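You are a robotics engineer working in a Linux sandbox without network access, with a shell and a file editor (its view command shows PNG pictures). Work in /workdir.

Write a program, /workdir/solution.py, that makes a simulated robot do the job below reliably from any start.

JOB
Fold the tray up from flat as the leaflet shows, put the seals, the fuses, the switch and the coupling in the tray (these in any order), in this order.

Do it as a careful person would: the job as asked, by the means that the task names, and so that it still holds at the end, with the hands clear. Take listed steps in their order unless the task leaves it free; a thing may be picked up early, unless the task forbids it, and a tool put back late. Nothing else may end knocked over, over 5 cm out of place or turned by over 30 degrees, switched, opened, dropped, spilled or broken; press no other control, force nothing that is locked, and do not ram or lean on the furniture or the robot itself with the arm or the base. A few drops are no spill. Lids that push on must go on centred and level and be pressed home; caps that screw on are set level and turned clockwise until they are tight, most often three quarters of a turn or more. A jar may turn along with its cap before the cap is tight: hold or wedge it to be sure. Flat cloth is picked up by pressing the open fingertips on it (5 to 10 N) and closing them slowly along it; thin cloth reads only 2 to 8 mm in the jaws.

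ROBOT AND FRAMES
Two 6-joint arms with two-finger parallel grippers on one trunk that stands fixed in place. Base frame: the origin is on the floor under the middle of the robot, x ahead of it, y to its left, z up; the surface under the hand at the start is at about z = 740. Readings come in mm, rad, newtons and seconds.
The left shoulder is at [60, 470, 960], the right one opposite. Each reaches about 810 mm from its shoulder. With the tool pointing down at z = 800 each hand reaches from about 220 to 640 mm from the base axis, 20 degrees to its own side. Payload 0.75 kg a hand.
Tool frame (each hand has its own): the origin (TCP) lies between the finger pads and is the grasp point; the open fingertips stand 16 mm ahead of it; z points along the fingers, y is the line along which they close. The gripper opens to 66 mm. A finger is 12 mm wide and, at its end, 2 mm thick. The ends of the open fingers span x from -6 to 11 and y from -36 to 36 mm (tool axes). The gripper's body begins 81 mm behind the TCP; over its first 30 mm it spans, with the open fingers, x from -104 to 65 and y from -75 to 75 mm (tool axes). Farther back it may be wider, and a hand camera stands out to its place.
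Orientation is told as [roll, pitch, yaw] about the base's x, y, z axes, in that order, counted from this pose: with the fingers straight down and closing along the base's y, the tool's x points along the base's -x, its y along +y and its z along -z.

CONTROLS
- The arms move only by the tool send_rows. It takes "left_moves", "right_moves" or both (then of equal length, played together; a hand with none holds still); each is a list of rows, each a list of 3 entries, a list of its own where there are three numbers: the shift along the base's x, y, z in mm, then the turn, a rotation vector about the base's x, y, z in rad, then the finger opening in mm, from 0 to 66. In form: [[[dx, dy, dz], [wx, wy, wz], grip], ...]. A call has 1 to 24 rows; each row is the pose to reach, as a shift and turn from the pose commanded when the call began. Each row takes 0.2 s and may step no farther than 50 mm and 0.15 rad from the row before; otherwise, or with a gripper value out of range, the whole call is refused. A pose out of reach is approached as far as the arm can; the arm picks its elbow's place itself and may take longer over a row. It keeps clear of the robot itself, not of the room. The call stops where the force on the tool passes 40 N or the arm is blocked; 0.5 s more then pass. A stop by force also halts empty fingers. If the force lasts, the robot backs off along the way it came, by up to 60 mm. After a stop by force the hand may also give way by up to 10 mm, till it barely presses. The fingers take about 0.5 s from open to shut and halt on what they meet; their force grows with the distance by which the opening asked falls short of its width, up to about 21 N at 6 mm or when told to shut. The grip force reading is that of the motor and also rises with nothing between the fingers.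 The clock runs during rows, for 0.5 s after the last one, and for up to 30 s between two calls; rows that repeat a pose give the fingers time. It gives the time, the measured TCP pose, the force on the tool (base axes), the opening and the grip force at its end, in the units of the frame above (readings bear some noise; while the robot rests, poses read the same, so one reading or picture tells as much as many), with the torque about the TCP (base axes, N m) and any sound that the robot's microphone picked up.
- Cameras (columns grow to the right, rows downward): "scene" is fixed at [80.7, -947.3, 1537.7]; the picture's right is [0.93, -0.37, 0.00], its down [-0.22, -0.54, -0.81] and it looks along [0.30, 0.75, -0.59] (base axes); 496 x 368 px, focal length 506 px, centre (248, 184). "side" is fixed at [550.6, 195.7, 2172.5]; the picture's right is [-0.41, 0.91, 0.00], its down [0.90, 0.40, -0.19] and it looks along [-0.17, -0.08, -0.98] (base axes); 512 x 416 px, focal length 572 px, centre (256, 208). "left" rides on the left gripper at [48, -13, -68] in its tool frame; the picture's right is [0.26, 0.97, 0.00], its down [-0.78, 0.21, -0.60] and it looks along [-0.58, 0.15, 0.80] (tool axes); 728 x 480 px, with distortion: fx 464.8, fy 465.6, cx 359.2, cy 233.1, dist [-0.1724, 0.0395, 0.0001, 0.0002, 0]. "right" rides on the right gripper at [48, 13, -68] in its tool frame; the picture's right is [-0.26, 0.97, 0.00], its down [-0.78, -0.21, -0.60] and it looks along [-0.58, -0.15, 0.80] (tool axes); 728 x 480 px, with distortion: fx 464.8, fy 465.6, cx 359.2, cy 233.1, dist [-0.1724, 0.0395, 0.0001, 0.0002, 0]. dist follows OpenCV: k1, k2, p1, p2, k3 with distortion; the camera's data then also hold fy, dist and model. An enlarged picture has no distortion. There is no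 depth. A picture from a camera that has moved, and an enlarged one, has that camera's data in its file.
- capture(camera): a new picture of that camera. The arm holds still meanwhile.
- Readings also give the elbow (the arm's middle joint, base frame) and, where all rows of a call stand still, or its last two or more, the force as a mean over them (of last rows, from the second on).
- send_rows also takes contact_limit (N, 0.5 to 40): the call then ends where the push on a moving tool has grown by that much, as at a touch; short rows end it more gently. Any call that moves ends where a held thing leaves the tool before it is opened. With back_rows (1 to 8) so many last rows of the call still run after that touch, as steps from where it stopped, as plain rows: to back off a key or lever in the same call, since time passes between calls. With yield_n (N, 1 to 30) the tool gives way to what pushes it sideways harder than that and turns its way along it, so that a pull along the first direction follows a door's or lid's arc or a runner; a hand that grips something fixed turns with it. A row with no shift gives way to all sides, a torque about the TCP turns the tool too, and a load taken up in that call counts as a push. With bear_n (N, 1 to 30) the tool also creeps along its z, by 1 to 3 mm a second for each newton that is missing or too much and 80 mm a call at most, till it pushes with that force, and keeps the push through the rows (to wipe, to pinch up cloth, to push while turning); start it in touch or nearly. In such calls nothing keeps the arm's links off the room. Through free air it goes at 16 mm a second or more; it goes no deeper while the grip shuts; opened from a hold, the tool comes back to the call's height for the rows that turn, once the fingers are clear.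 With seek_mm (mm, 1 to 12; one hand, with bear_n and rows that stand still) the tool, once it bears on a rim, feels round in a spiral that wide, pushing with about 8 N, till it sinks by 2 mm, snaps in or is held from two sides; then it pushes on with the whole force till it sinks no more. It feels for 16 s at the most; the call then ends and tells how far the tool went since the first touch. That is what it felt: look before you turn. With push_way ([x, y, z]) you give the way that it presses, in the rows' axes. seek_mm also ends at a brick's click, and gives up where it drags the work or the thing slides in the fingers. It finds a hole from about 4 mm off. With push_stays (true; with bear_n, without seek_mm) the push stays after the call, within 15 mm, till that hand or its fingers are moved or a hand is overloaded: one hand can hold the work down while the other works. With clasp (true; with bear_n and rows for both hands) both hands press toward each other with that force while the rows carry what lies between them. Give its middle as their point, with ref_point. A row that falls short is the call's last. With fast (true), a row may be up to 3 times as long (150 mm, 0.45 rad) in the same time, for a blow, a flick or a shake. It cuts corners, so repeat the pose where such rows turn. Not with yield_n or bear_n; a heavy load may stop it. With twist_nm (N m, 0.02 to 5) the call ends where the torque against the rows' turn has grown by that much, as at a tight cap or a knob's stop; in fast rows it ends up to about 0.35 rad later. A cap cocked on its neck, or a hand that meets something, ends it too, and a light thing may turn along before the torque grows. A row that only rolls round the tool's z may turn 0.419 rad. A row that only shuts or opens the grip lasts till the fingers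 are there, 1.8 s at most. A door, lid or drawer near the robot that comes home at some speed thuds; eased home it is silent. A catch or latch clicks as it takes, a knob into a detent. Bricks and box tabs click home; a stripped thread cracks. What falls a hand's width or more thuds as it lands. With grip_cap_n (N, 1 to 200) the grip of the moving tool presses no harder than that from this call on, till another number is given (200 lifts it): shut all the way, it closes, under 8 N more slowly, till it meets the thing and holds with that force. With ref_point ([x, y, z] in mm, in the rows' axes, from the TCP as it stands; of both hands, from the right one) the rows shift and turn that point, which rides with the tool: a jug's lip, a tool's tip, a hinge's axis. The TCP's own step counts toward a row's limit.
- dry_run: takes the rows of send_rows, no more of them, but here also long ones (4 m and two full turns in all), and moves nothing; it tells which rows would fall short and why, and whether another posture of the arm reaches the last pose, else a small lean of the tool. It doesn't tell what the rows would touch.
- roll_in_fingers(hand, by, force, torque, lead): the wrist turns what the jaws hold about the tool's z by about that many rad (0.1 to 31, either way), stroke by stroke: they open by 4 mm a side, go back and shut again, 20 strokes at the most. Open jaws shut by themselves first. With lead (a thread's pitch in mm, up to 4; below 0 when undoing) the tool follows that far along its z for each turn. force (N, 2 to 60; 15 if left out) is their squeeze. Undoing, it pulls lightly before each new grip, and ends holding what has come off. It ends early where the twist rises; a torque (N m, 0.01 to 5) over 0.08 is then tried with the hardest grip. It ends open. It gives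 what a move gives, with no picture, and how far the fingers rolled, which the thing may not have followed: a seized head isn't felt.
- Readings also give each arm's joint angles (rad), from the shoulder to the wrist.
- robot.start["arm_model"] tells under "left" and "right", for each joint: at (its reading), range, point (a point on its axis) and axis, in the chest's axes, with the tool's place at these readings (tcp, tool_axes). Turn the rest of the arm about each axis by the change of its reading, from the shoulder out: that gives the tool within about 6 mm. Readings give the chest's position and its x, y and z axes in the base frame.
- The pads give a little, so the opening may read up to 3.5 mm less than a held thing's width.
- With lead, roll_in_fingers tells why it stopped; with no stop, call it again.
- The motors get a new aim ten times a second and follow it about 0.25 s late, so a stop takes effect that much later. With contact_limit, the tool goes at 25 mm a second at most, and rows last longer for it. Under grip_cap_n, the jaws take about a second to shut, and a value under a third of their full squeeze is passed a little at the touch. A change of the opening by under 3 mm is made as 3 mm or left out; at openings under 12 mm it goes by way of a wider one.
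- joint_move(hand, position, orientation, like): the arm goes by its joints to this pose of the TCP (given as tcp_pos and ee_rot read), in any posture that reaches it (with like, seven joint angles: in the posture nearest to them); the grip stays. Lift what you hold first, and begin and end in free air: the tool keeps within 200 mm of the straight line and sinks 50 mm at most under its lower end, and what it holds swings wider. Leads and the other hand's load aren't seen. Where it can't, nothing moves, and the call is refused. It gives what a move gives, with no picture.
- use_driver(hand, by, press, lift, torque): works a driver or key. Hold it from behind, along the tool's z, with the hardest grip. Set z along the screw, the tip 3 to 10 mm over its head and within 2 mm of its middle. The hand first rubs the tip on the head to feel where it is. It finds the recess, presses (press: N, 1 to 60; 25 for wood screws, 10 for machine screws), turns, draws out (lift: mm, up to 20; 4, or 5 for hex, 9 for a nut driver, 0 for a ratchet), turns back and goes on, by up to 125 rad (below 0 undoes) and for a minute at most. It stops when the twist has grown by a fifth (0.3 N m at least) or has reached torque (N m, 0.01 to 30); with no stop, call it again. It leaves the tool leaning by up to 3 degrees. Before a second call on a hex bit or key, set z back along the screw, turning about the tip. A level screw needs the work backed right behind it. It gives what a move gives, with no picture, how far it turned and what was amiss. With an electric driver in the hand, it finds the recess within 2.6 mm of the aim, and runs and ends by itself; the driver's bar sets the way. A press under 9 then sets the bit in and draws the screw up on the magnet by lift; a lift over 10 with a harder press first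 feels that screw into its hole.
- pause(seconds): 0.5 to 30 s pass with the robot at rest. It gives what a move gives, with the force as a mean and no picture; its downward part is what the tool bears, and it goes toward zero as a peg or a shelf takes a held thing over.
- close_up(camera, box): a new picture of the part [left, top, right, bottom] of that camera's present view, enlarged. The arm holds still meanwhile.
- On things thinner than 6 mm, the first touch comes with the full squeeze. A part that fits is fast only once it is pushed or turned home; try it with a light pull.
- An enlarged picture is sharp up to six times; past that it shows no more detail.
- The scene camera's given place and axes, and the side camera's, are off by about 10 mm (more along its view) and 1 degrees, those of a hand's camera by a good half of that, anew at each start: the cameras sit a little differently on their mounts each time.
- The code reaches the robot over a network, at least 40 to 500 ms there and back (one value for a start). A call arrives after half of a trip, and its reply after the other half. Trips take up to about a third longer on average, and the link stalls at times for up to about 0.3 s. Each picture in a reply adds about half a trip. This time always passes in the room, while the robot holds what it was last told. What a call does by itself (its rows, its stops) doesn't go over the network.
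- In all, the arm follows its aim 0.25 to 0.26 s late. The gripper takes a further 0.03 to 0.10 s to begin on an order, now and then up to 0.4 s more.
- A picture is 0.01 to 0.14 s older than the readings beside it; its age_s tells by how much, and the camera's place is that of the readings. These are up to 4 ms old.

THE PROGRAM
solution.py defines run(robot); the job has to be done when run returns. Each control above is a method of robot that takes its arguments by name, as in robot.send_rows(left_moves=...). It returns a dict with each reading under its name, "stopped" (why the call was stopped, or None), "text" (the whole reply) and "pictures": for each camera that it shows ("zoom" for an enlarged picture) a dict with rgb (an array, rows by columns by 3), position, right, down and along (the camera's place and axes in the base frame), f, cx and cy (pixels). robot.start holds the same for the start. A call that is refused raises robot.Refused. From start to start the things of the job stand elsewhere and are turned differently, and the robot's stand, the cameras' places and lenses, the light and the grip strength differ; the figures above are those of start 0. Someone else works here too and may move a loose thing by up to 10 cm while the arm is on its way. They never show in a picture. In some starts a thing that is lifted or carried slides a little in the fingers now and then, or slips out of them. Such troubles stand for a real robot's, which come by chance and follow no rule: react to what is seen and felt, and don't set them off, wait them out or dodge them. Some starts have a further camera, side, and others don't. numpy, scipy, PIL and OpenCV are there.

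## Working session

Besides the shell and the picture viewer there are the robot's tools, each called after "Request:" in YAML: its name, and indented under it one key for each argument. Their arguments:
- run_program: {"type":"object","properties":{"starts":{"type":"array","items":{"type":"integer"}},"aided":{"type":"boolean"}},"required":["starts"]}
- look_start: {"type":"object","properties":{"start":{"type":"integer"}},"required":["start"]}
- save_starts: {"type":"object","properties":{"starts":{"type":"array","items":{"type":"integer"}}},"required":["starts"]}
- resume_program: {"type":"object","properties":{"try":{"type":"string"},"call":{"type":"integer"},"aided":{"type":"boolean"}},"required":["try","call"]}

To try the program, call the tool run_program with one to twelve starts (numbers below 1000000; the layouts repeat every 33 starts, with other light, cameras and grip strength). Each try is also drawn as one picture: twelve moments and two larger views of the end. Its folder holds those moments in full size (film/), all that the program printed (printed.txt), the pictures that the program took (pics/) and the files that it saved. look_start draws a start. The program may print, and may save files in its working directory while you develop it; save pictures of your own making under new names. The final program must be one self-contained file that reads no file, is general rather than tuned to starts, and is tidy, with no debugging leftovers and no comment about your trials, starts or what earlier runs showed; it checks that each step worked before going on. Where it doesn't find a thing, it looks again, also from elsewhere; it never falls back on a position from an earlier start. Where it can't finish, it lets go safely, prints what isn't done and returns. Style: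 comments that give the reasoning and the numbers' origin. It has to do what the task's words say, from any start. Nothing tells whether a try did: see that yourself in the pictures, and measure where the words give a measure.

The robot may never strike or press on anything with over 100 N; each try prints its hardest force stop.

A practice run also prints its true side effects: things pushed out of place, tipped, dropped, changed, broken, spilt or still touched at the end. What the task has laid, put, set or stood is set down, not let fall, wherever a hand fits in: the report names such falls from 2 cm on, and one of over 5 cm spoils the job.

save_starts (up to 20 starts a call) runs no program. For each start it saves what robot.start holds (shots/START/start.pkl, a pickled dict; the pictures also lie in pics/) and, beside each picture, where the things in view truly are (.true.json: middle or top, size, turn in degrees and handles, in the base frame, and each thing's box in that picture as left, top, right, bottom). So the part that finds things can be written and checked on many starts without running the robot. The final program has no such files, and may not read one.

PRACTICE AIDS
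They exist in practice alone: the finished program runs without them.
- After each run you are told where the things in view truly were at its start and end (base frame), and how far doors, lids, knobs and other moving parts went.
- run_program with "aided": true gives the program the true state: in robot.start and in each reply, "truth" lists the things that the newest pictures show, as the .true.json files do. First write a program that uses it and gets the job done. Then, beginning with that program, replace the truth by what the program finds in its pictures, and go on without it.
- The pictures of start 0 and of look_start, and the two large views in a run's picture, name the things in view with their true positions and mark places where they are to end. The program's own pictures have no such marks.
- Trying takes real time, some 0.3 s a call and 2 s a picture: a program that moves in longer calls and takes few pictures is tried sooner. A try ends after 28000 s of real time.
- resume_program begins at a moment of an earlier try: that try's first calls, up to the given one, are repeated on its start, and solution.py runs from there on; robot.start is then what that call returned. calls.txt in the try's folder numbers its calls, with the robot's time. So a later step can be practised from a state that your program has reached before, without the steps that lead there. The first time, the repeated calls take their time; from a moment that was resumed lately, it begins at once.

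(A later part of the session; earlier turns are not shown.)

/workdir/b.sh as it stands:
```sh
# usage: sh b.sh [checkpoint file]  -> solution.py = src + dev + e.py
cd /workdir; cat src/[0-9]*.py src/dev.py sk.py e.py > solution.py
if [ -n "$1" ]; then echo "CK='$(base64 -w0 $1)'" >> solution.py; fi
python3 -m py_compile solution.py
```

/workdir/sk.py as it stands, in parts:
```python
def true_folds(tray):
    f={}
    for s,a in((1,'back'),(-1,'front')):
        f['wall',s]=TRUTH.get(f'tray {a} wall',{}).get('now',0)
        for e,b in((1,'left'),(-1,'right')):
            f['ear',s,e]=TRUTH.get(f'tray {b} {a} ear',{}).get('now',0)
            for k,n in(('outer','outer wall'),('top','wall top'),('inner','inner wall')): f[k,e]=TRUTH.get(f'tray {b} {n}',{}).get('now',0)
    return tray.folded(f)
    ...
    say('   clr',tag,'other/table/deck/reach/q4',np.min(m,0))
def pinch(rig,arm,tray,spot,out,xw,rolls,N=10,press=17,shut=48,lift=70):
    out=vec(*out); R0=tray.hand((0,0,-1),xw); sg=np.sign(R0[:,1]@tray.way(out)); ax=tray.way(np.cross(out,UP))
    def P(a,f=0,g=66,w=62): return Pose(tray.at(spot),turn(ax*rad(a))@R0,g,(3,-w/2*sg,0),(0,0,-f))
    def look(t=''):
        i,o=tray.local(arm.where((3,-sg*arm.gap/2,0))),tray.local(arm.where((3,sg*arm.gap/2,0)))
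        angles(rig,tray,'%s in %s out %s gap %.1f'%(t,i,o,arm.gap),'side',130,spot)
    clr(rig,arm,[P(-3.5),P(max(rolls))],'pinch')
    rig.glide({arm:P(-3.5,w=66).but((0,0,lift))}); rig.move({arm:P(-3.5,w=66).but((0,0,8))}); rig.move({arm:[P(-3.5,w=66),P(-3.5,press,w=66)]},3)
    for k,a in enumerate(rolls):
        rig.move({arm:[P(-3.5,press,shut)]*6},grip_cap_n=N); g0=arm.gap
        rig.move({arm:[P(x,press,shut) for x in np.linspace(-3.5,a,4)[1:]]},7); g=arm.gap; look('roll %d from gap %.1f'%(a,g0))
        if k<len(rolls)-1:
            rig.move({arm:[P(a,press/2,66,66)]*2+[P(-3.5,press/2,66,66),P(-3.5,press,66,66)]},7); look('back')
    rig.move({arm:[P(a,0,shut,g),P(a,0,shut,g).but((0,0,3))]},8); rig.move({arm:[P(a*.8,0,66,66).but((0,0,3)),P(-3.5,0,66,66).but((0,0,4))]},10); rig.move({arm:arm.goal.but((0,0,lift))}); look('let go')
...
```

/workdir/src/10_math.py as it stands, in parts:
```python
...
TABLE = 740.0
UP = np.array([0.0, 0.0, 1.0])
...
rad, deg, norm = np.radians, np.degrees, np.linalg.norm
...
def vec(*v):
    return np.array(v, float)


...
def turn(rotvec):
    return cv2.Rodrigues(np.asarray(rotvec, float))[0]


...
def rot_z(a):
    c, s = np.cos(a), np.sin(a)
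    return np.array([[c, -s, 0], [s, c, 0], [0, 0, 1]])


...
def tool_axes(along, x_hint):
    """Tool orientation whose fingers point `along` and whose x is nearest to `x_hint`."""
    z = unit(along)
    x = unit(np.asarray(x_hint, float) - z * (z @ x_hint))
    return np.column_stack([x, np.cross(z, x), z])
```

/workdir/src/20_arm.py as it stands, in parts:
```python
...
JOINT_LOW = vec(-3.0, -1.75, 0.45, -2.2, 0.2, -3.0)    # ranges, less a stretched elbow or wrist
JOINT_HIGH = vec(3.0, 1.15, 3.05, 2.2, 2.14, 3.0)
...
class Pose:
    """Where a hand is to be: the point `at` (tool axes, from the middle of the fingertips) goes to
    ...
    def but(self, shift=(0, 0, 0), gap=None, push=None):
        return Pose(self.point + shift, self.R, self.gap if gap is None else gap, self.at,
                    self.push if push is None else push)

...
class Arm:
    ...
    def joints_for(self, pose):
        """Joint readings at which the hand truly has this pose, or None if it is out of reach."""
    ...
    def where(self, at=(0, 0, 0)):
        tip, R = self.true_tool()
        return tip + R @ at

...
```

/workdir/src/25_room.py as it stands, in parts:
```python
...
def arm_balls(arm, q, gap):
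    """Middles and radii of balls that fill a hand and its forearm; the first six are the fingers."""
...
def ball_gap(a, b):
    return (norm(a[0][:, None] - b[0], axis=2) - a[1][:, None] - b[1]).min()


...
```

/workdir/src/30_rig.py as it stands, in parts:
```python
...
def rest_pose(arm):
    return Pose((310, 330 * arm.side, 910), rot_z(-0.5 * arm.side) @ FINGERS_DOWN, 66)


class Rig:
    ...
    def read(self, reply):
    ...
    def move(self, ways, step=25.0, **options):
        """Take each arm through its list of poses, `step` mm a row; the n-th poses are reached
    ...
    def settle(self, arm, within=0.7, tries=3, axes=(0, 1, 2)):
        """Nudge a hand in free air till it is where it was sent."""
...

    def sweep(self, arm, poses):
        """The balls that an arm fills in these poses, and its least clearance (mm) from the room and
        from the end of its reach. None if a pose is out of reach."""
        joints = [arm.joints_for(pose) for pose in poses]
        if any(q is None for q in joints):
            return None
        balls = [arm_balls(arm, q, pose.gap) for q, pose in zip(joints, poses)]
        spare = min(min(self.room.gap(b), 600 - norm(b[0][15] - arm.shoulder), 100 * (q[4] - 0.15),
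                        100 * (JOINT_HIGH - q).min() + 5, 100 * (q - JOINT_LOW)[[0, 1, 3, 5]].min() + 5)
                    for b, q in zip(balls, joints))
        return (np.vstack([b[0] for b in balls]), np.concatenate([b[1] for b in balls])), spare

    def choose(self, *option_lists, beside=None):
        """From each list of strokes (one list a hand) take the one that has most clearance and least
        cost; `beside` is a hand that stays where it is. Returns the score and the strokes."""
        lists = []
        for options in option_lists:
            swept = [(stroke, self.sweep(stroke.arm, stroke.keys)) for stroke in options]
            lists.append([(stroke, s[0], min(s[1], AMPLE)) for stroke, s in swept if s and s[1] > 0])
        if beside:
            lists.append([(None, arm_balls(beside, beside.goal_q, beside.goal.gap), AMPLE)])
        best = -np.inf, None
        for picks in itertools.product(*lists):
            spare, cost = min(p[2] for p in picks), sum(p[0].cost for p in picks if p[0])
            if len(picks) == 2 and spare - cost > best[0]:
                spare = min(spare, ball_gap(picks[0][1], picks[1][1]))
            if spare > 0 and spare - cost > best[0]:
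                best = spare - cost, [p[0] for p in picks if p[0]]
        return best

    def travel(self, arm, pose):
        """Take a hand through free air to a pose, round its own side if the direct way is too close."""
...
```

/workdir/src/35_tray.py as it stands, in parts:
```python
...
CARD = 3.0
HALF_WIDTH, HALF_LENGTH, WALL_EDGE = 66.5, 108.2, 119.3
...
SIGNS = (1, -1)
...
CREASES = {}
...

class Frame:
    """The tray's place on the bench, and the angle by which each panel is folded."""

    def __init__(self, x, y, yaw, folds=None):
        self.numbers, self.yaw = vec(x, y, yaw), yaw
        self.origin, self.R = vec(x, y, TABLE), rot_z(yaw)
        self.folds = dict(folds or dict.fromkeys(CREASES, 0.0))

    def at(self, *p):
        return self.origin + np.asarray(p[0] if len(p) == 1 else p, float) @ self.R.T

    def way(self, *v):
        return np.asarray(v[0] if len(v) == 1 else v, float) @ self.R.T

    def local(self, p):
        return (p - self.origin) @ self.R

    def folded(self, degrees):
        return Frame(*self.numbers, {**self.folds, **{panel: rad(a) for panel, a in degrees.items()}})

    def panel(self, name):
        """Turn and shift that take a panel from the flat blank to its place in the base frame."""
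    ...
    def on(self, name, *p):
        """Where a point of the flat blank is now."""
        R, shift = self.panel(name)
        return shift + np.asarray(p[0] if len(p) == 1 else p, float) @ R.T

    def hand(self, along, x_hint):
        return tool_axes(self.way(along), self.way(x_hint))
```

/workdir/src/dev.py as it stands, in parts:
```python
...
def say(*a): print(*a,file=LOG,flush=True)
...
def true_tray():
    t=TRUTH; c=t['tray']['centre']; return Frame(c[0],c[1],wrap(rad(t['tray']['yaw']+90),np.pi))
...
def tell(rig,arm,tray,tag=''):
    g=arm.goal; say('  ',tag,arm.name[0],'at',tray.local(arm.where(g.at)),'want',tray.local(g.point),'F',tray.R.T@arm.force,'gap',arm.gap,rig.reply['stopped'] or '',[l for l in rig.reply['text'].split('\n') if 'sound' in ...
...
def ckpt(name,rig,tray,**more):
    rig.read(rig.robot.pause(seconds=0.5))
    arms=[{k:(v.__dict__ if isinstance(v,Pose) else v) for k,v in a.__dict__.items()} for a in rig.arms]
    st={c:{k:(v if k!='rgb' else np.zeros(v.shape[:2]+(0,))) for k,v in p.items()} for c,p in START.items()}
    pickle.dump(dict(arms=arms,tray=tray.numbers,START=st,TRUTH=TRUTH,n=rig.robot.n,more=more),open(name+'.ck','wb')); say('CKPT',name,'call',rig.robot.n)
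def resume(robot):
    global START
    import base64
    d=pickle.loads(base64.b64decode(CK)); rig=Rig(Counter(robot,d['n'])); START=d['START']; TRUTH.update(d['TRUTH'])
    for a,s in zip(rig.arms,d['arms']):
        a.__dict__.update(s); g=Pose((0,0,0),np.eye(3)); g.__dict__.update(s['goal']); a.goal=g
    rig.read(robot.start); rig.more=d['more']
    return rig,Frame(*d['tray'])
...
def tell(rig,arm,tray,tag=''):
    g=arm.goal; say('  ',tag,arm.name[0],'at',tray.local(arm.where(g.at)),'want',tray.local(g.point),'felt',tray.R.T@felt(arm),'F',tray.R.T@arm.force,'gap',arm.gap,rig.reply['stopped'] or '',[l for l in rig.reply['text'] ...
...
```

```bash
cd /workdir
cat >> src/35_tray.py <<'E'

    def card_points(self, changes=({},)):
        """Points along the rims of all panels that stand off the bench, as the tray goes through these changes."""
        points = np.vstack([self.folded(change).on(name, RIMS[name]) for change in changes for name in CREASES])
        return points[points[:, 2] > TABLE + 8]
E
python3 - <<'E'
s=open('src/35_tray.py').read()
s=s.replace('''

class Frame:''','''
# The panels' corners in the flat blank.
SHAPES = {None: vec((66.5, -108.2), (66.5, 108.2), (-66.5, 108.2), (-66.5, -108.2))}
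for s in SIGNS:
    SHAPES["wall", s] = vec((66.5, -105.5), (119.3, -105.5), (119.3, 105.5), (66.5, 105.5)) * (s, 1)
    SHAPES["outer", s] = vec((68, 108.2), (68, 161.4), (-68, 161.4), (-68, 108.2)) * (1, s)
    SHAPES["top", s] = vec((64, 161.4), (64, 168.2), (-64, 168.2), (-64, 161.4)) * (1, s)
    SHAPES["inner", s] = vec((64, 168.2), (61, 219), (-61, 219), (-64, 168.2)) * (1, s)
    for end in SIGNS:
        SHAPES["ear", s, end] = vec((117.3, 105), (114.8, 142.3), (101.6, 167.4), (73.5, 167.4), (69.8, 163.5), (69.8, 105)) * (s, end)
RIMS = {name: np.array([(*(a + (b - a) * t), CARD / 2) for a, b in zip(corners, np.roll(corners, -1, 0))
                        for t in np.arange(0, 1, 14 / max(14, norm(b - a)))]) for name, corners in SHAPES.items()}


class Frame:''')
open('src/35_tray.py','w').write(s)
s=open('src/30_rig.py').read()
a=s.index('    def sweep('); b=s.index('    def choose(')
s=s[:a]+'''    def sweep(self, stroke):
        """The balls that an arm fills in a stroke, and its least clearance (mm) from the room, from the
        card and from the ends of its reach. None if a pose is out of reach."""
        arm = stroke.arm
        joints = [arm.joints_for(pose) for pose in stroke.keys]
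        if any(q is None for q in joints):
            return None
        balls = [arm_balls(arm, q, pose.gap) for q, pose in zip(joints, stroke.keys)]
        spare = min(min(self.room.gap(b), 600 - norm(b[0][15] - arm.shoulder), 100 * (q[4] - 0.15),
                        100 * (JOINT_HIGH - q).min() + 5, 100 * (q - JOINT_LOW)[[0, 1, 3, 5]].min() + 5)
                    for b, q in zip(balls, joints))
        first = 6 if stroke.touches else 0
        for (middles, radii), card in zip(balls, stroke.card):
            if len(card):
                spare = min(spare, 4 + ball_gap((middles[first:], radii[first:]), (card, 0)))
        return (np.vstack([b[0] for b in balls]), np.concatenate([b[1] for b in balls])), spare

'''+s[b:]
s=s.replace("self.sweep(stroke.arm, stroke.keys)","self.sweep(stroke)")
open('src/30_rig.py','w').write(s)
E
cat > src/60_fold.py <<'E'
# ---------------------------------------------------------------- folding strokes

class Stroke:
    """One way for one hand to do a step: its key poses, the card's points at each of them, whether the
    fingers are meant to touch that card, and a cost (in mm of clearance) for being second best."""
    card, touches, cost = (), True, 0.0


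def lowest_corner(R):
    """The tool x of that corner of a fingertip (which spans x = -2 to 9) that is lowest."""
    return 3.5 - 5.5 * np.clip(R[2, 0] * 20, -1, 1)


class Hold(Stroke):
    """The shut fingers pin the floor to the bench, leaning out of the other hand's way."""

    PRESS = 18.0
    touches = False

    def __init__(self, arm, tray, spot, lean, spin, card):
        R = tray.hand((0, -arm.side * np.sin(lean), -np.cos(lean)), (0, arm.side, 0)) @ rot_z(spin)
        self.arm, self.pose = arm, Pose(tray.at(*spot, CARD), R, 0, (lowest_corner(R), 0, 0))
        self.keys, self.card = [self.pose, self.pose.but(85 * UP)], [card]
        self.cost = 6 * lean + abs(spin)

    def press(self, rig):
        rig.travel(self.arm, self.keys[1])
        rig.move({self.arm: self.pose.but(7 * UP)}, 15)
        rig.move({self.arm: [self.pose, self.pose.but(push=-self.PRESS * UP)]}, 3)

    def lift(self, rig):
        rig.move({self.arm: [self.pose, self.pose.but(6 * UP)]}, 3)
        rig.move({self.arm: self.keys[1]})


def holds(arm, tray, x, ys, changes):
    card = tray.card_points(changes)
    return [Hold(arm, tray, (x, y * arm.side), lean, spin, card)
            for y in ys for lean in (0.2, 0.4, 0.6) for spin in (0, np.pi / 2, -np.pi / 2, np.pi)]


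class Pinch(Stroke):
    """A flat panel offers only its 3 mm edge. One finger presses on the card next to the crease, the
    other squeezes the edge, and the hand rolls about the first: friction takes the panel along."""

    PRESS = 17.0   # N on the inner finger; much more trips the robot's 40 N stop

    def __init__(self, arm, tray, spot, out, roll, lean, flip):
        self.arm, self.roll = arm, roll
        self.spot, self.axis = tray.at(*spot, CARD), tray.way(np.cross(out, UP))
        # The hand leans, if it must, along the crease toward its shoulder.
        back = self.axis * np.sign(self.axis @ (arm.shoulder - self.spot))
        self.R = tool_axes(-np.cos(lean) * UP - np.sin(lean) * back, flip * back)
        self.outer = np.sign(self.R[:, 1] @ tray.way(out))
        self.keys = [self.pose(-3), self.pose(roll / 2), self.pose(roll), self.pose(-3).but(80 * UP)]
        self.card, self.cost = [tray.card_points()] * 3, 40 * lean

    def pose(self, roll, press=0.0, gap=66, span=66):
        return Pose(self.spot, turn(self.axis * rad(roll)) @ self.R, gap,
                    (lowest_corner(self.R), -self.outer * span / 2, 0), -press * UP)

    def outer_height(self):
        return self.arm.where((lowest_corner(self.R), self.outer * self.arm.gap / 2, 0))[2]

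    def work(self, rig):
        """Returns whether the panel came along all the way."""
        arm, pose, press = self.arm, self.pose, self.PRESS
        rig.travel(arm, self.keys[3])
        # Rolled outward, the outer fingertip lands first and shows where the bench is.
        rig.move({arm: pose(-3.6).but(8 * UP)})
        rig.move({arm: [pose(-3.6), pose(-3.6, press)]}, 3)
        bench, level = self.outer_height(), -2.2
        # The soft pad bites under 2 mm of the edge and pops off in a hard squeeze. So a gentle lift comes
        # first: friction in the crease then keeps the edge 0.7 mm up, and the next bite is that much deeper.
        rig.move({arm: [pose(level, press)] * 2 + [pose(level, press, 0, 62)] * 6}, grip_cap_n=5)
        lower = level - deg(np.clip(self.outer_height() - bench, 0, 1.2) / 60)
        rig.move({arm: pose(2, press, 0, 62)}, 6)
        rig.move({arm: [pose(2, press)] * 2 + [pose(lower, press)]}, 8)
        rig.move({arm: [pose(lower, press, 0, 62)] * 6 + [pose(0, press, 0, 62)]}, grip_cap_n=5)
        roll, width = 0, arm.gap
        for goal in (15, self.roll):
            if arm.gap > 44:
                rig.move({arm: [pose(a, press, 0, width) for a in np.linspace(roll, goal, 5)]}, 6, grip_cap_n=11.5)
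                roll = goal
        held, gap = arm.gap > 44, arm.gap
        # Open and roll back before rising, or the outer finger hooks the panel.
        rig.move({arm: [pose(roll, 0, 0, gap), pose(roll, 0, 66, gap).but(3 * UP)]}, 8)
        rig.move({arm: [pose(roll).but(3 * UP), pose(-2).but(5 * UP)]}, 12)
        rig.move({arm: self.keys[3]})
        return held


def wall_pinches(arm, tray, side):
    return [Pinch(arm, tray, (59 * side, y * arm.side), vec(side, 0, 0), 50, lean, flip)
            for y in (90, 60, 20) for lean in (0, 0.15, 0.3) for flip in (1, -1)]


class PushWall(Stroke):
    """A crease keeps only some 60 % of its bend, so a finger pushes the wall nearly flat on the floor."""

    RAMP, GAP, FORCE = 0.2, 50.0, 6.0

    def __init__(self, arm, tray, side, y, lean, flip, bend):
        self.arm, self.tray, self.side, self.y, self.bend = arm, tray, side, y, bend
        self.wall, self.start = ("wall", side), deg(tray.folds["wall", side])
        self.R = turn(tray.way(0, side * self.RAMP, 0)) @ tray.hand((0, -arm.side * np.sin(lean), -np.cos(lean)), (0, flip * arm.side, 0))
        self.finger = vec(lowest_corner(self.R), np.sign(self.R[:, 1] @ tray.way(side, 0, 0)) * self.GAP / 2, 0)
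        angles = self.start, 90, bend
        self.keys = [self.pose(a) for a in angles] + [self.pose(self.start, 9).but(75 * UP)]
        self.card = [tray.card_points([{self.wall: a}]) for a in angles]
        self.cost = 5 * lean + abs(y) / 30

    def pose(self, angle, off=0.0):
        tray = self.tray.folded({self.wall: angle})
        R = tray.panel(self.wall)[0]
        push = 0 * UP if off else self.FORCE * R[:, 2] - (3 * self.side * R[:, 0] if angle < 50 else 0)
        if angle < 90 - deg(self.RAMP):
            # The wall's edge rides on the finger's face, 11 mm above the tip,
            return Pose(tray.on(self.wall, self.side * (WALL_EDGE + off), self.y, 0), self.R, self.GAP, self.finger - 11 * UP, push)
        # and later the tip bears on the wall's back.
        return Pose(tray.on(self.wall, self.side * (WALL_EDGE - 11), self.y, -off), self.R, self.GAP, self.finger, push)

    def reached(self):
        x, _, z = self.tray.local(self.arm.where(self.finger)) - (self.side * HALF_WIDTH, 0, CARD / 2)
        return deg(np.arctan2(z, self.side * x) + CARD / 2 / np.hypot(x, z))

    def work(self, rig):
        arm = self.arm
        rig.travel(arm, self.keys[3])
        rig.move({arm: self.pose(self.start, 9)}, 15)
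        rig.move({arm: [self.pose(self.start, 0.1)] + [self.pose(a) for a in np.arange(self.start, self.bend - 8, 5)]}, 5)
        aim = self.bend - 8
        for _ in range(4):
            aim += np.clip(self.bend - self.reached(), 2, 12)
            rig.move({arm: self.pose(aim)}, 3)
            if self.reached() > self.bend - 1.5:
                break
        reached = self.reached()
        rig.move({arm: [self.pose(a, 0.1) for a in np.arange(self.bend - 10, 80, -10)] + [self.pose(80, 12)]}, 10)
        rig.move({arm: arm.goal.but(60 * UP)})
        return reached


def wall_pushes(arm, tray, side, bend):
    return [PushWall(arm, tray, side, y * arm.side, lean, flip, bend)
            for y in (45, 70, 95) for lean in (0.1, 0.3, 0.5) for flip in (1, -1)]


class PushEar(Stroke):
    """The shut fingers, hanging behind an ear, sweep it round its upright crease."""

    def __init__(self, arm, tray, side, lean, spin, bend):
        self.arm, self.tray, self.side, self.bend = arm, tray, side, bend
        self.ear = "ear", side, arm.side
        self.R = tray.hand((0, -arm.side * np.sin(lean), -np.cos(lean)), (0, arm.side, 0)) @ rot_z(spin)
        self.start = deg(tray.folds[self.ear]) - 35
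        self.keys = [self.pose(a) for a in (self.start, 0, 90, bend)] + [self.pose(self.start).but(50 * UP)]
        self.cost = 20 * lean + abs(spin)

    def pose(self, angle):
        # 12 mm above their tips the shut fingers are about 16 mm thick; there they meet the ear's top edge.
        return Pose(self.tray.folded({self.ear: angle}).on(self.ear, self.side * 114.5, self.arm.side * 138, -8), self.R, 0, (3.5, 0, -12))

    def work(self, rig):
        arm = self.arm
        rig.travel(arm, self.keys[4])
        rig.move({arm: self.keys[0]}, 15)
        rig.move({arm: [self.pose(a) for a in np.linspace(self.start, self.bend, 22)]}, 7)
        rig.settle(arm)
        rig.move({arm: [self.pose(a) for a in np.linspace(self.bend, 60, 9)]}, 10)
        rig.move({arm: arm.goal.but(55 * UP)})


def ear_pushes(arm, tray, side, bend):
    return [PushEar(arm, tray, side, lean, spin, bend) for lean in (0.05, 0.2, 0.35) for spin in (0, np.pi / 2, -np.pi / 2, np.pi)]
E
python3 - <<'E'
s=open('sk.py').read()
open('sk.py','w').write(s[:s.index('def pinch(')]+'''
def show(tag,choice,tray):
    sc,st=choice; say('plan',tag,'%.1f'%sc,*['%s %s at %s z %s x %s;'%(type(s).__name__,s.arm.name[0],tray.local(s.keys[0].point).round(),(tray.R.T@s.keys[0].R[:,2]*10).round(),(tray.R.T@s.keys[0].R[:,0]).round()) for s in st or []]); return st
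class Track:
    "tray from truth, in the arms' gauge"
    def __init__(s,rig,tray): s.rig=rig; s.off=tray.numbers-true_tray().numbers
    def __call__(s,tag=''):
        t=true_tray(); angles(s.rig,t,tag,'side',250); return true_folds(Frame(*true_tray().numbers+s.off))
''')
E
cat > e.py <<'E'
def run(robot):
    rig,tray=resume(robot); L,R=rig.arms; now=Track(rig,tray); tray=now('start')
    for k in range(3):
        p,=show('pinch',rig.choose(wall_pinches(L,tray,1),beside=R),tray); ok=p.work(rig); tray=now('pinched %s'%ok)
        if ok: break
    if 'MOCK' in globals(): tray=tray.folded({('wall',1):25})
    rig.travel(L,rest_pose(L))
    for side in (1,-1):
        w,h=show('push',rig.choose(wall_pushes(L,tray,side,160),holds(R,tray,-12*side,(30,60,90),[{('wall',side):a} for a in(90,125,160)])),tray)
        h.press(rig); tell(rig,R,tray,'hold'); say('reached',w.work(rig)); h.lift(rig); tray=now('wall')
        tray=tray.folded({('wall',side):88})
    for a in rig.arms: rig.travel(a,rest_pose(a))
    tray=now('walls'); ckpt('walls',rig,tray)
    if 'MOCK' in globals(): tray=tray.folded({('wall',1):88,('wall',-1):88})
    w,h=show('ear',rig.choose(ear_pushes(L,tray,1,160),holds(R,tray,0,(0,30,60),[{}])),tray); h.press(rig)
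    for side,bend in((1,140),(1,165),(-1,175)):
        w,=show('ear',rig.choose(ear_pushes(L,tray,side,bend),beside=R),tray); w.work(rig); rig.travel(L,rest_pose(L)); tray=now('ear %d'%bend)
E
sh b.sh runs/027_start1/pinched.ck; time python3 mock.py 1 2>&1 | tail -3; grep plan /tmp/mk/log.txt
```

```text
mock ok: calls 104 t 218
plan pinch 20.0 Pinch l at [59. 90.  3.] z [ -1.  -0. -10.] x [-0.  1. -0.];
plan pinch 20.0 Pinch l at [59. 90.  3.] z [ -1.  -0. -10.] x [-0.  1. -0.];
plan pinch 20.0 Pinch l at [59. 90.  3.] z [ -1.  -0. -10.] x [-0.  1. -0.];
plan push 14.1 PushWall l at [115.  95.  22.] z [-2. -3. -9.] x [ 0. -1.  0.]; Hold r at [-12. -60.   3.] z [  0.   2. -10.] x [-0. -1. -0.];
plan push 15.2 PushWall l at [-113.   45.   27.] z [  2.  -1. -10.] x [-0. -1.  0.]; Hold r at [ 12. -90.   3.] z [  0.   2. -10.] x [-1. -0. -0.];
plan ear 16.2 PushEar l at [ 95. 127.  49.] z [ -0.  -0. -10.] x [ 0.  1. -0.]; Hold r at [ -0. -60.   3.] z [  0.   2. -10.] x [ 1. -0. -0.];
plan ear 17.4 PushEar l at [ 95. 127.  49.] z [ -0.  -0. -10.] x [-1.  0. -0.];
plan ear 15.1 PushEar l at [115. 127. -25.] z [ -0.  -2. -10.] x [ 0.  1. -0.];
plan ear 19.0 PushEar l at [-121.  127.    3.] z [ -0.  -0. -10.] x [ 0.  1. -0.];
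real	0m1.458s
user	0m1.451s
sys	0m0.073s
```

```bash
cd /workdir; python3 - <<'E'
s=open('sk.py').read()
s=s.replace("        t=true_tray(); angles(","        away={a:rest_pose(a) for a in s.rig.arms if not a.goal.push.any() and a.goal.point[2]<900}\n        for a,p in away.items(): s.rig.travel(a,p)\n        t=true_tray(); angles(")
open('sk.py','w').write(s)
E
sh b.sh runs/027_start1/pinched.ck; python3 mock.py 1 2>&1 | tail -3
```

```text
mock ok: calls 113 t 252
```

Request:
resume_program:
  try: "027_start1"
  call: 130
  aided: true

```text
start 1: the program crashed; ended at 395 s after 77 calls; force stops 0; side effects: none; picture: runs/029_start1/film.png
truly, at the start (base frame, mm): tray middle [364.0, 57.0, 741.0], turned -104.0 degrees; seals middle [418.0, 363.0, 751.0], turned 13.0 degrees; tray inside top [368.0, 56.0, 743.0], turned -104.0 degrees; fuses middle [250.0, -288.0, 750.0], turned 38.0 degrees; switch middle [518.0, 319.0, 752.0], turned -18.0 degrees; coupling middle [505.0, -98.0, 755.0], turned 72.0 degrees; tray right outer wall middle [330.0, -74.0, 741.0], turned to 0.0 degrees (shut 90.0, open 0.0); tray right wall top middle [323.0, -103.0, 741.0], turned to 0.0 degrees (shut 90.0, open 0.0); tray right inner wall middle [316.0, -132.0, 741.0], turned to 0.0 degrees (shut 90.0, open 0.0); tray right back ear middle [420.0, -96.0, 741.0], turned to 0.0 degrees (shut 90.0, open 0.0); tray right front ear middle [242.0, -51.0, 741.0], turned to 0.0 degrees (shut 90.0, open 0.0); tray back wall middle [454.0, 34.0, 741.0], turned to 0.0 degrees (shut 90.0, open 0.0); tray left front ear middle [308.0, 210.0, 741.0], turned to 0.0 degrees (shut 90.0, open 0.0); tray front wall middle [273.0, 80.0, 741.0], turned to 0.0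 degrees (shut 90.0, open 0.0); tray left wall top middle [404.0, 216.0, 741.0], turned to 0.0 degrees (shut 90.0, open 0.0); tray left outer wall middle [397.0, 187.0, 741.0], turned to 0.0 degrees (shut 90.0, open 0.0)
truly, at the end (base frame, mm): tray middle [380.0, 49.0, 741.0], turned -110.0 degrees; seals middle [418.0, 363.0, 751.0], turned 13.0 degrees; tray inside top [384.0, 48.0, 743.0], turned -110.0 degrees; fuses middle [250.0, -288.0, 750.0], turned 38.0 degrees; switch middle [518.0, 319.0, 752.0], turned -18.0 degrees; coupling middle [505.0, -98.0, 755.0], turned 72.0 degrees; tray left front ear middle [347.0, 205.0, 758.0], turned to -0.0 degrees (shut 90.0, open 0.0); tray left inner wall middle [448.0, 231.0, 742.0], turned to -0.0 degrees (shut 90.0, open 0.0); tray left wall top middle [438.0, 203.0, 742.0], turned to -0.0 degrees (shut 90.0, open 0.0); tray right inner wall middle [312.0, -133.0, 743.0], turned to -0.0 degrees (shut 90.0, open 0.0); tray left outer wall middle [427.0, 175.0, 742.0], turned to 0.1 degrees (shut 90.0, open 0.0); tray right wall top middle [322.0, -105.0, 742.0], turned to -0.0 degrees (shut 90.0, open 0.0); tray front wall middle [299.0, 79.0, 759.0], turned to 40.3 degrees (shut 90.0, open 0.0); tray right back ear middle [419.0, -109.0, 743.0], turned to 1.1 degrees (shut 90.0, open 0.0); tray right outer wall middle [333.0, -77.0, 742.0], turned to 0.8 degrees (shut 90.0, open 0.0); tray right front ear middle [253.0, -47.0, 758.0], turned to 0.1 degrees (shut 90.0, open 0.0)
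truly, parts that move: tray right outer wall turns from 90 (shut) to 0 (open) degrees: 0 at the start, 0 to 0.9 on the way, 0.8 at the end; tray right wall top turns from 90 (shut) to 0 (open) degrees: 0 at the start, 0 to 0 on the way, -0 at the end; tray right inner wall turns from 90 (shut) to 0 (open) degrees: 0 at the start, 0 to 0 on the way, -0 at the end; tray right back ear turns from 90 (shut) to 0 (open) degrees: 0 at the start, 0 to 1.1 on the way, 1.1 at the end; tray right front ear turns from 90 (shut) to 0 (open) degrees: 0 at the start, 0 to 0.1 on the way, 0.1 at the end; tray back wall turns from 90 (shut) to 0 (open) degrees: 0 at the start, 0 to 5.6 on the way, 1.3 at the end; tray left front ear turns from 90 (shut) to 0 (open) degrees: 0 at the start, 0 to 0 on the way, -0 at the end; tray front wall turns from 90 (shut) to 0 (open) degrees: 0 at the start, 0 to 76.9 on the way, 40.3 at the end
Traceback (most recent call last):
  File "solution.py", line 908, in run
    w,h=show('ear',rig.choose(ear_pushes(L,tray,1,160),holds(R,tray,0,(0,30,60),[{}])),tray); h.press(rig)
    ^^^
TypeError: cannot unpack non-iterable NoneType object
```

```bash
cd /workdir; cat runs/029*/log.txt | cut -c1-200
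```

```text
   ## start t225 [370.0, 58.0, 741.0] -103.0 0 fw=30.9
plan pinch 20.0 Pinch l at [59. 90.  3.] z [ -1.  -0. -10.] x [-0.  1. -0.];
   ## pinched False t256 [364.0, 56.0, 741.0] -101.0 0 fw=30.7
plan pinch 20.0 Pinch l at [59. 90.  3.] z [ -1.   0. -10.] x [0. 1. 0.];
   ## pinched False t286 [362.0, 55.0, 741.0] -100.0 0 fw=30.6
plan pinch 20.0 Pinch l at [59. 90.  3.] z [ -1.   0. -10.] x [-0.  1.  0.];
   ## pinched False t315 [356.0, 53.0, 741.0] -98.0 0 fw=30.5 lbe=1.2
plan push 14.8 PushWall l at [119.  95.   0.] z [ -2.  -1. -10.] x [ 0. -1.  0.]; Hold r at [-12. -90.   3.] z [ -0.   2. -10.] x [ 0. -1. -0.];
   hold r at [-12.7 -92.3   3.3] want [-12. -90.   3.] felt [ -0.6  -0.8 -21.9] F [ 1.8  2.  29. ] gap 0.0  
reached 164.26611423471846
   ## wall t354 [355.0, 53.0, 741.0] -98.0 0 fw=30.5 lbe=1.2
plan push 14.8 PushWall l at [-113.   95.   27.] z [  2.  -1. -10.] x [-0. -1.  0.]; Hold r at [ 12. -90.   3.] z [ -0.   2. -10.] x [ 0. -1. -0.];
   hold r at [ 11.2 -91.5   3.6] want [ 12. -90.   3.] felt [  0.7   1.9 -26.1] F [-3.9 -5.9 23.8] gap 0.0  
reached 163.95031968861238
   ## wall t391 [380.0, 49.0, 741.0] -110.0 0 fw=40.3 rbe=1.1 row=0.8
   ## walls t394 [380.0, 49.0, 741.0] -110.0 0 fw=40.3 rbe=1.1 row=0.8
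CKPT walls call 207
plan ear -inf
```

```bash
cd /workdir; ls -la . src; cat b.sh
```

```text
.:
total 176
drwxr-xr-x  9 agent agent  4096 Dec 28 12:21 .
drwxr-xr-x 22 root  root   4096 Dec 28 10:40 ..
drwxr-xr-x  2 agent agent  4096 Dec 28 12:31 __pycache__
-rw-r--r--  1 agent agent  1551 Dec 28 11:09 a1.py
-rw-r--r--  1 agent agent   936 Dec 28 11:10 a2.py
-rw-r--r--  1 agent agent  1430 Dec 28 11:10 a3.py
-rw-r--r--  1 agent agent  1064 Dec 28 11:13 a4.py
-rw-r--r--  1 agent agent  1309 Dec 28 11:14 a5.py
-rw-r--r--  1 agent agent   588 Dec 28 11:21 a6.py
-rw-r--r--  1 agent agent   974 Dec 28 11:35 a7.py
-rw-r--r--  1 agent agent   958 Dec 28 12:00 a8.py
-rw-r--r--  1 agent agent   240 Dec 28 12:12 b.sh
-rw-r--r--  1 agent agent  1143 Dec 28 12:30 e.py
-rw-r--r--  1 agent agent   900 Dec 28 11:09 kin.py
-rw-r--r--  1 agent agent   653 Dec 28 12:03 lay.py
-rw-r--r--  1 agent agent  3893 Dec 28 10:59 lib0.py
-rw-r--r--  1 agent agent  2562 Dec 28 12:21 mock.py
-rw-r--r--  1 agent agent   583 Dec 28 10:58 mont.py
drwxr-xr-x  2 agent agent  4096 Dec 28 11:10 my
-rw-r--r--  1 agent agent   457 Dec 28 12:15 off.py
-rw-r--r--  1 agent agent   487 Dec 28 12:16 p1.py
drwxr-xr-x  2 agent agent  4096 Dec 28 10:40 pics
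drwxr-xr-x 32 agent agent  4096 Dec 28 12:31 runs
drwxr-xr-x 35 agent agent  4096 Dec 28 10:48 shots
-rw-r--r--  1 agent agent  1615 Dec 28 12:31 sk.py
-rw-r--r--  1 agent agent 56961 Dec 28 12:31 solution.py
drwxr-xr-x  2 agent agent  4096 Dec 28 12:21 src
drwxr-xr-x  3 agent agent  4096 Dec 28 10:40 start0
-rw-r--r--  1 agent agent  3403 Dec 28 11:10 vis.py

src:
total 68
drwxr-xr-x 2 agent agent 4096 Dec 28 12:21 .
drwxr-xr-x 9 agent agent 4096 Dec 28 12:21 ..
-rw-r--r-- 1 agent agent 1396 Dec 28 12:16 10_math.py
-rw-r--r-- 1 agent agent 5632 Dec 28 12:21 20_arm.py
-rw-r--r-- 1 agent agent 2031 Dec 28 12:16 25_room.py
-rw-r--r-- 1 agent agent 9109 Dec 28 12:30 30_rig.py
-rw-r--r-- 1 agent agent 3623 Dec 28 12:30 35_tray.py
-rw-r--r-- 1 agent agent 7896 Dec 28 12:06 40_vision.py
-rw-r--r-- 1 agent agent 8839 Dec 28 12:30 60_fold.py
-rw-r--r-- 1 agent agent 5331 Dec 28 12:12 dev.py
# usage: sh b.sh [checkpoint file]  -> solution.py = src + dev + e.py
cd /workdir; cat src/[0-9]*.py src/dev.py sk.py e.py > solution.py
if [ -n "$1" ]; then echo "CK='$(base64 -w0 $1)'" >> solution.py; fi
python3 -m py_compile solution.py
```

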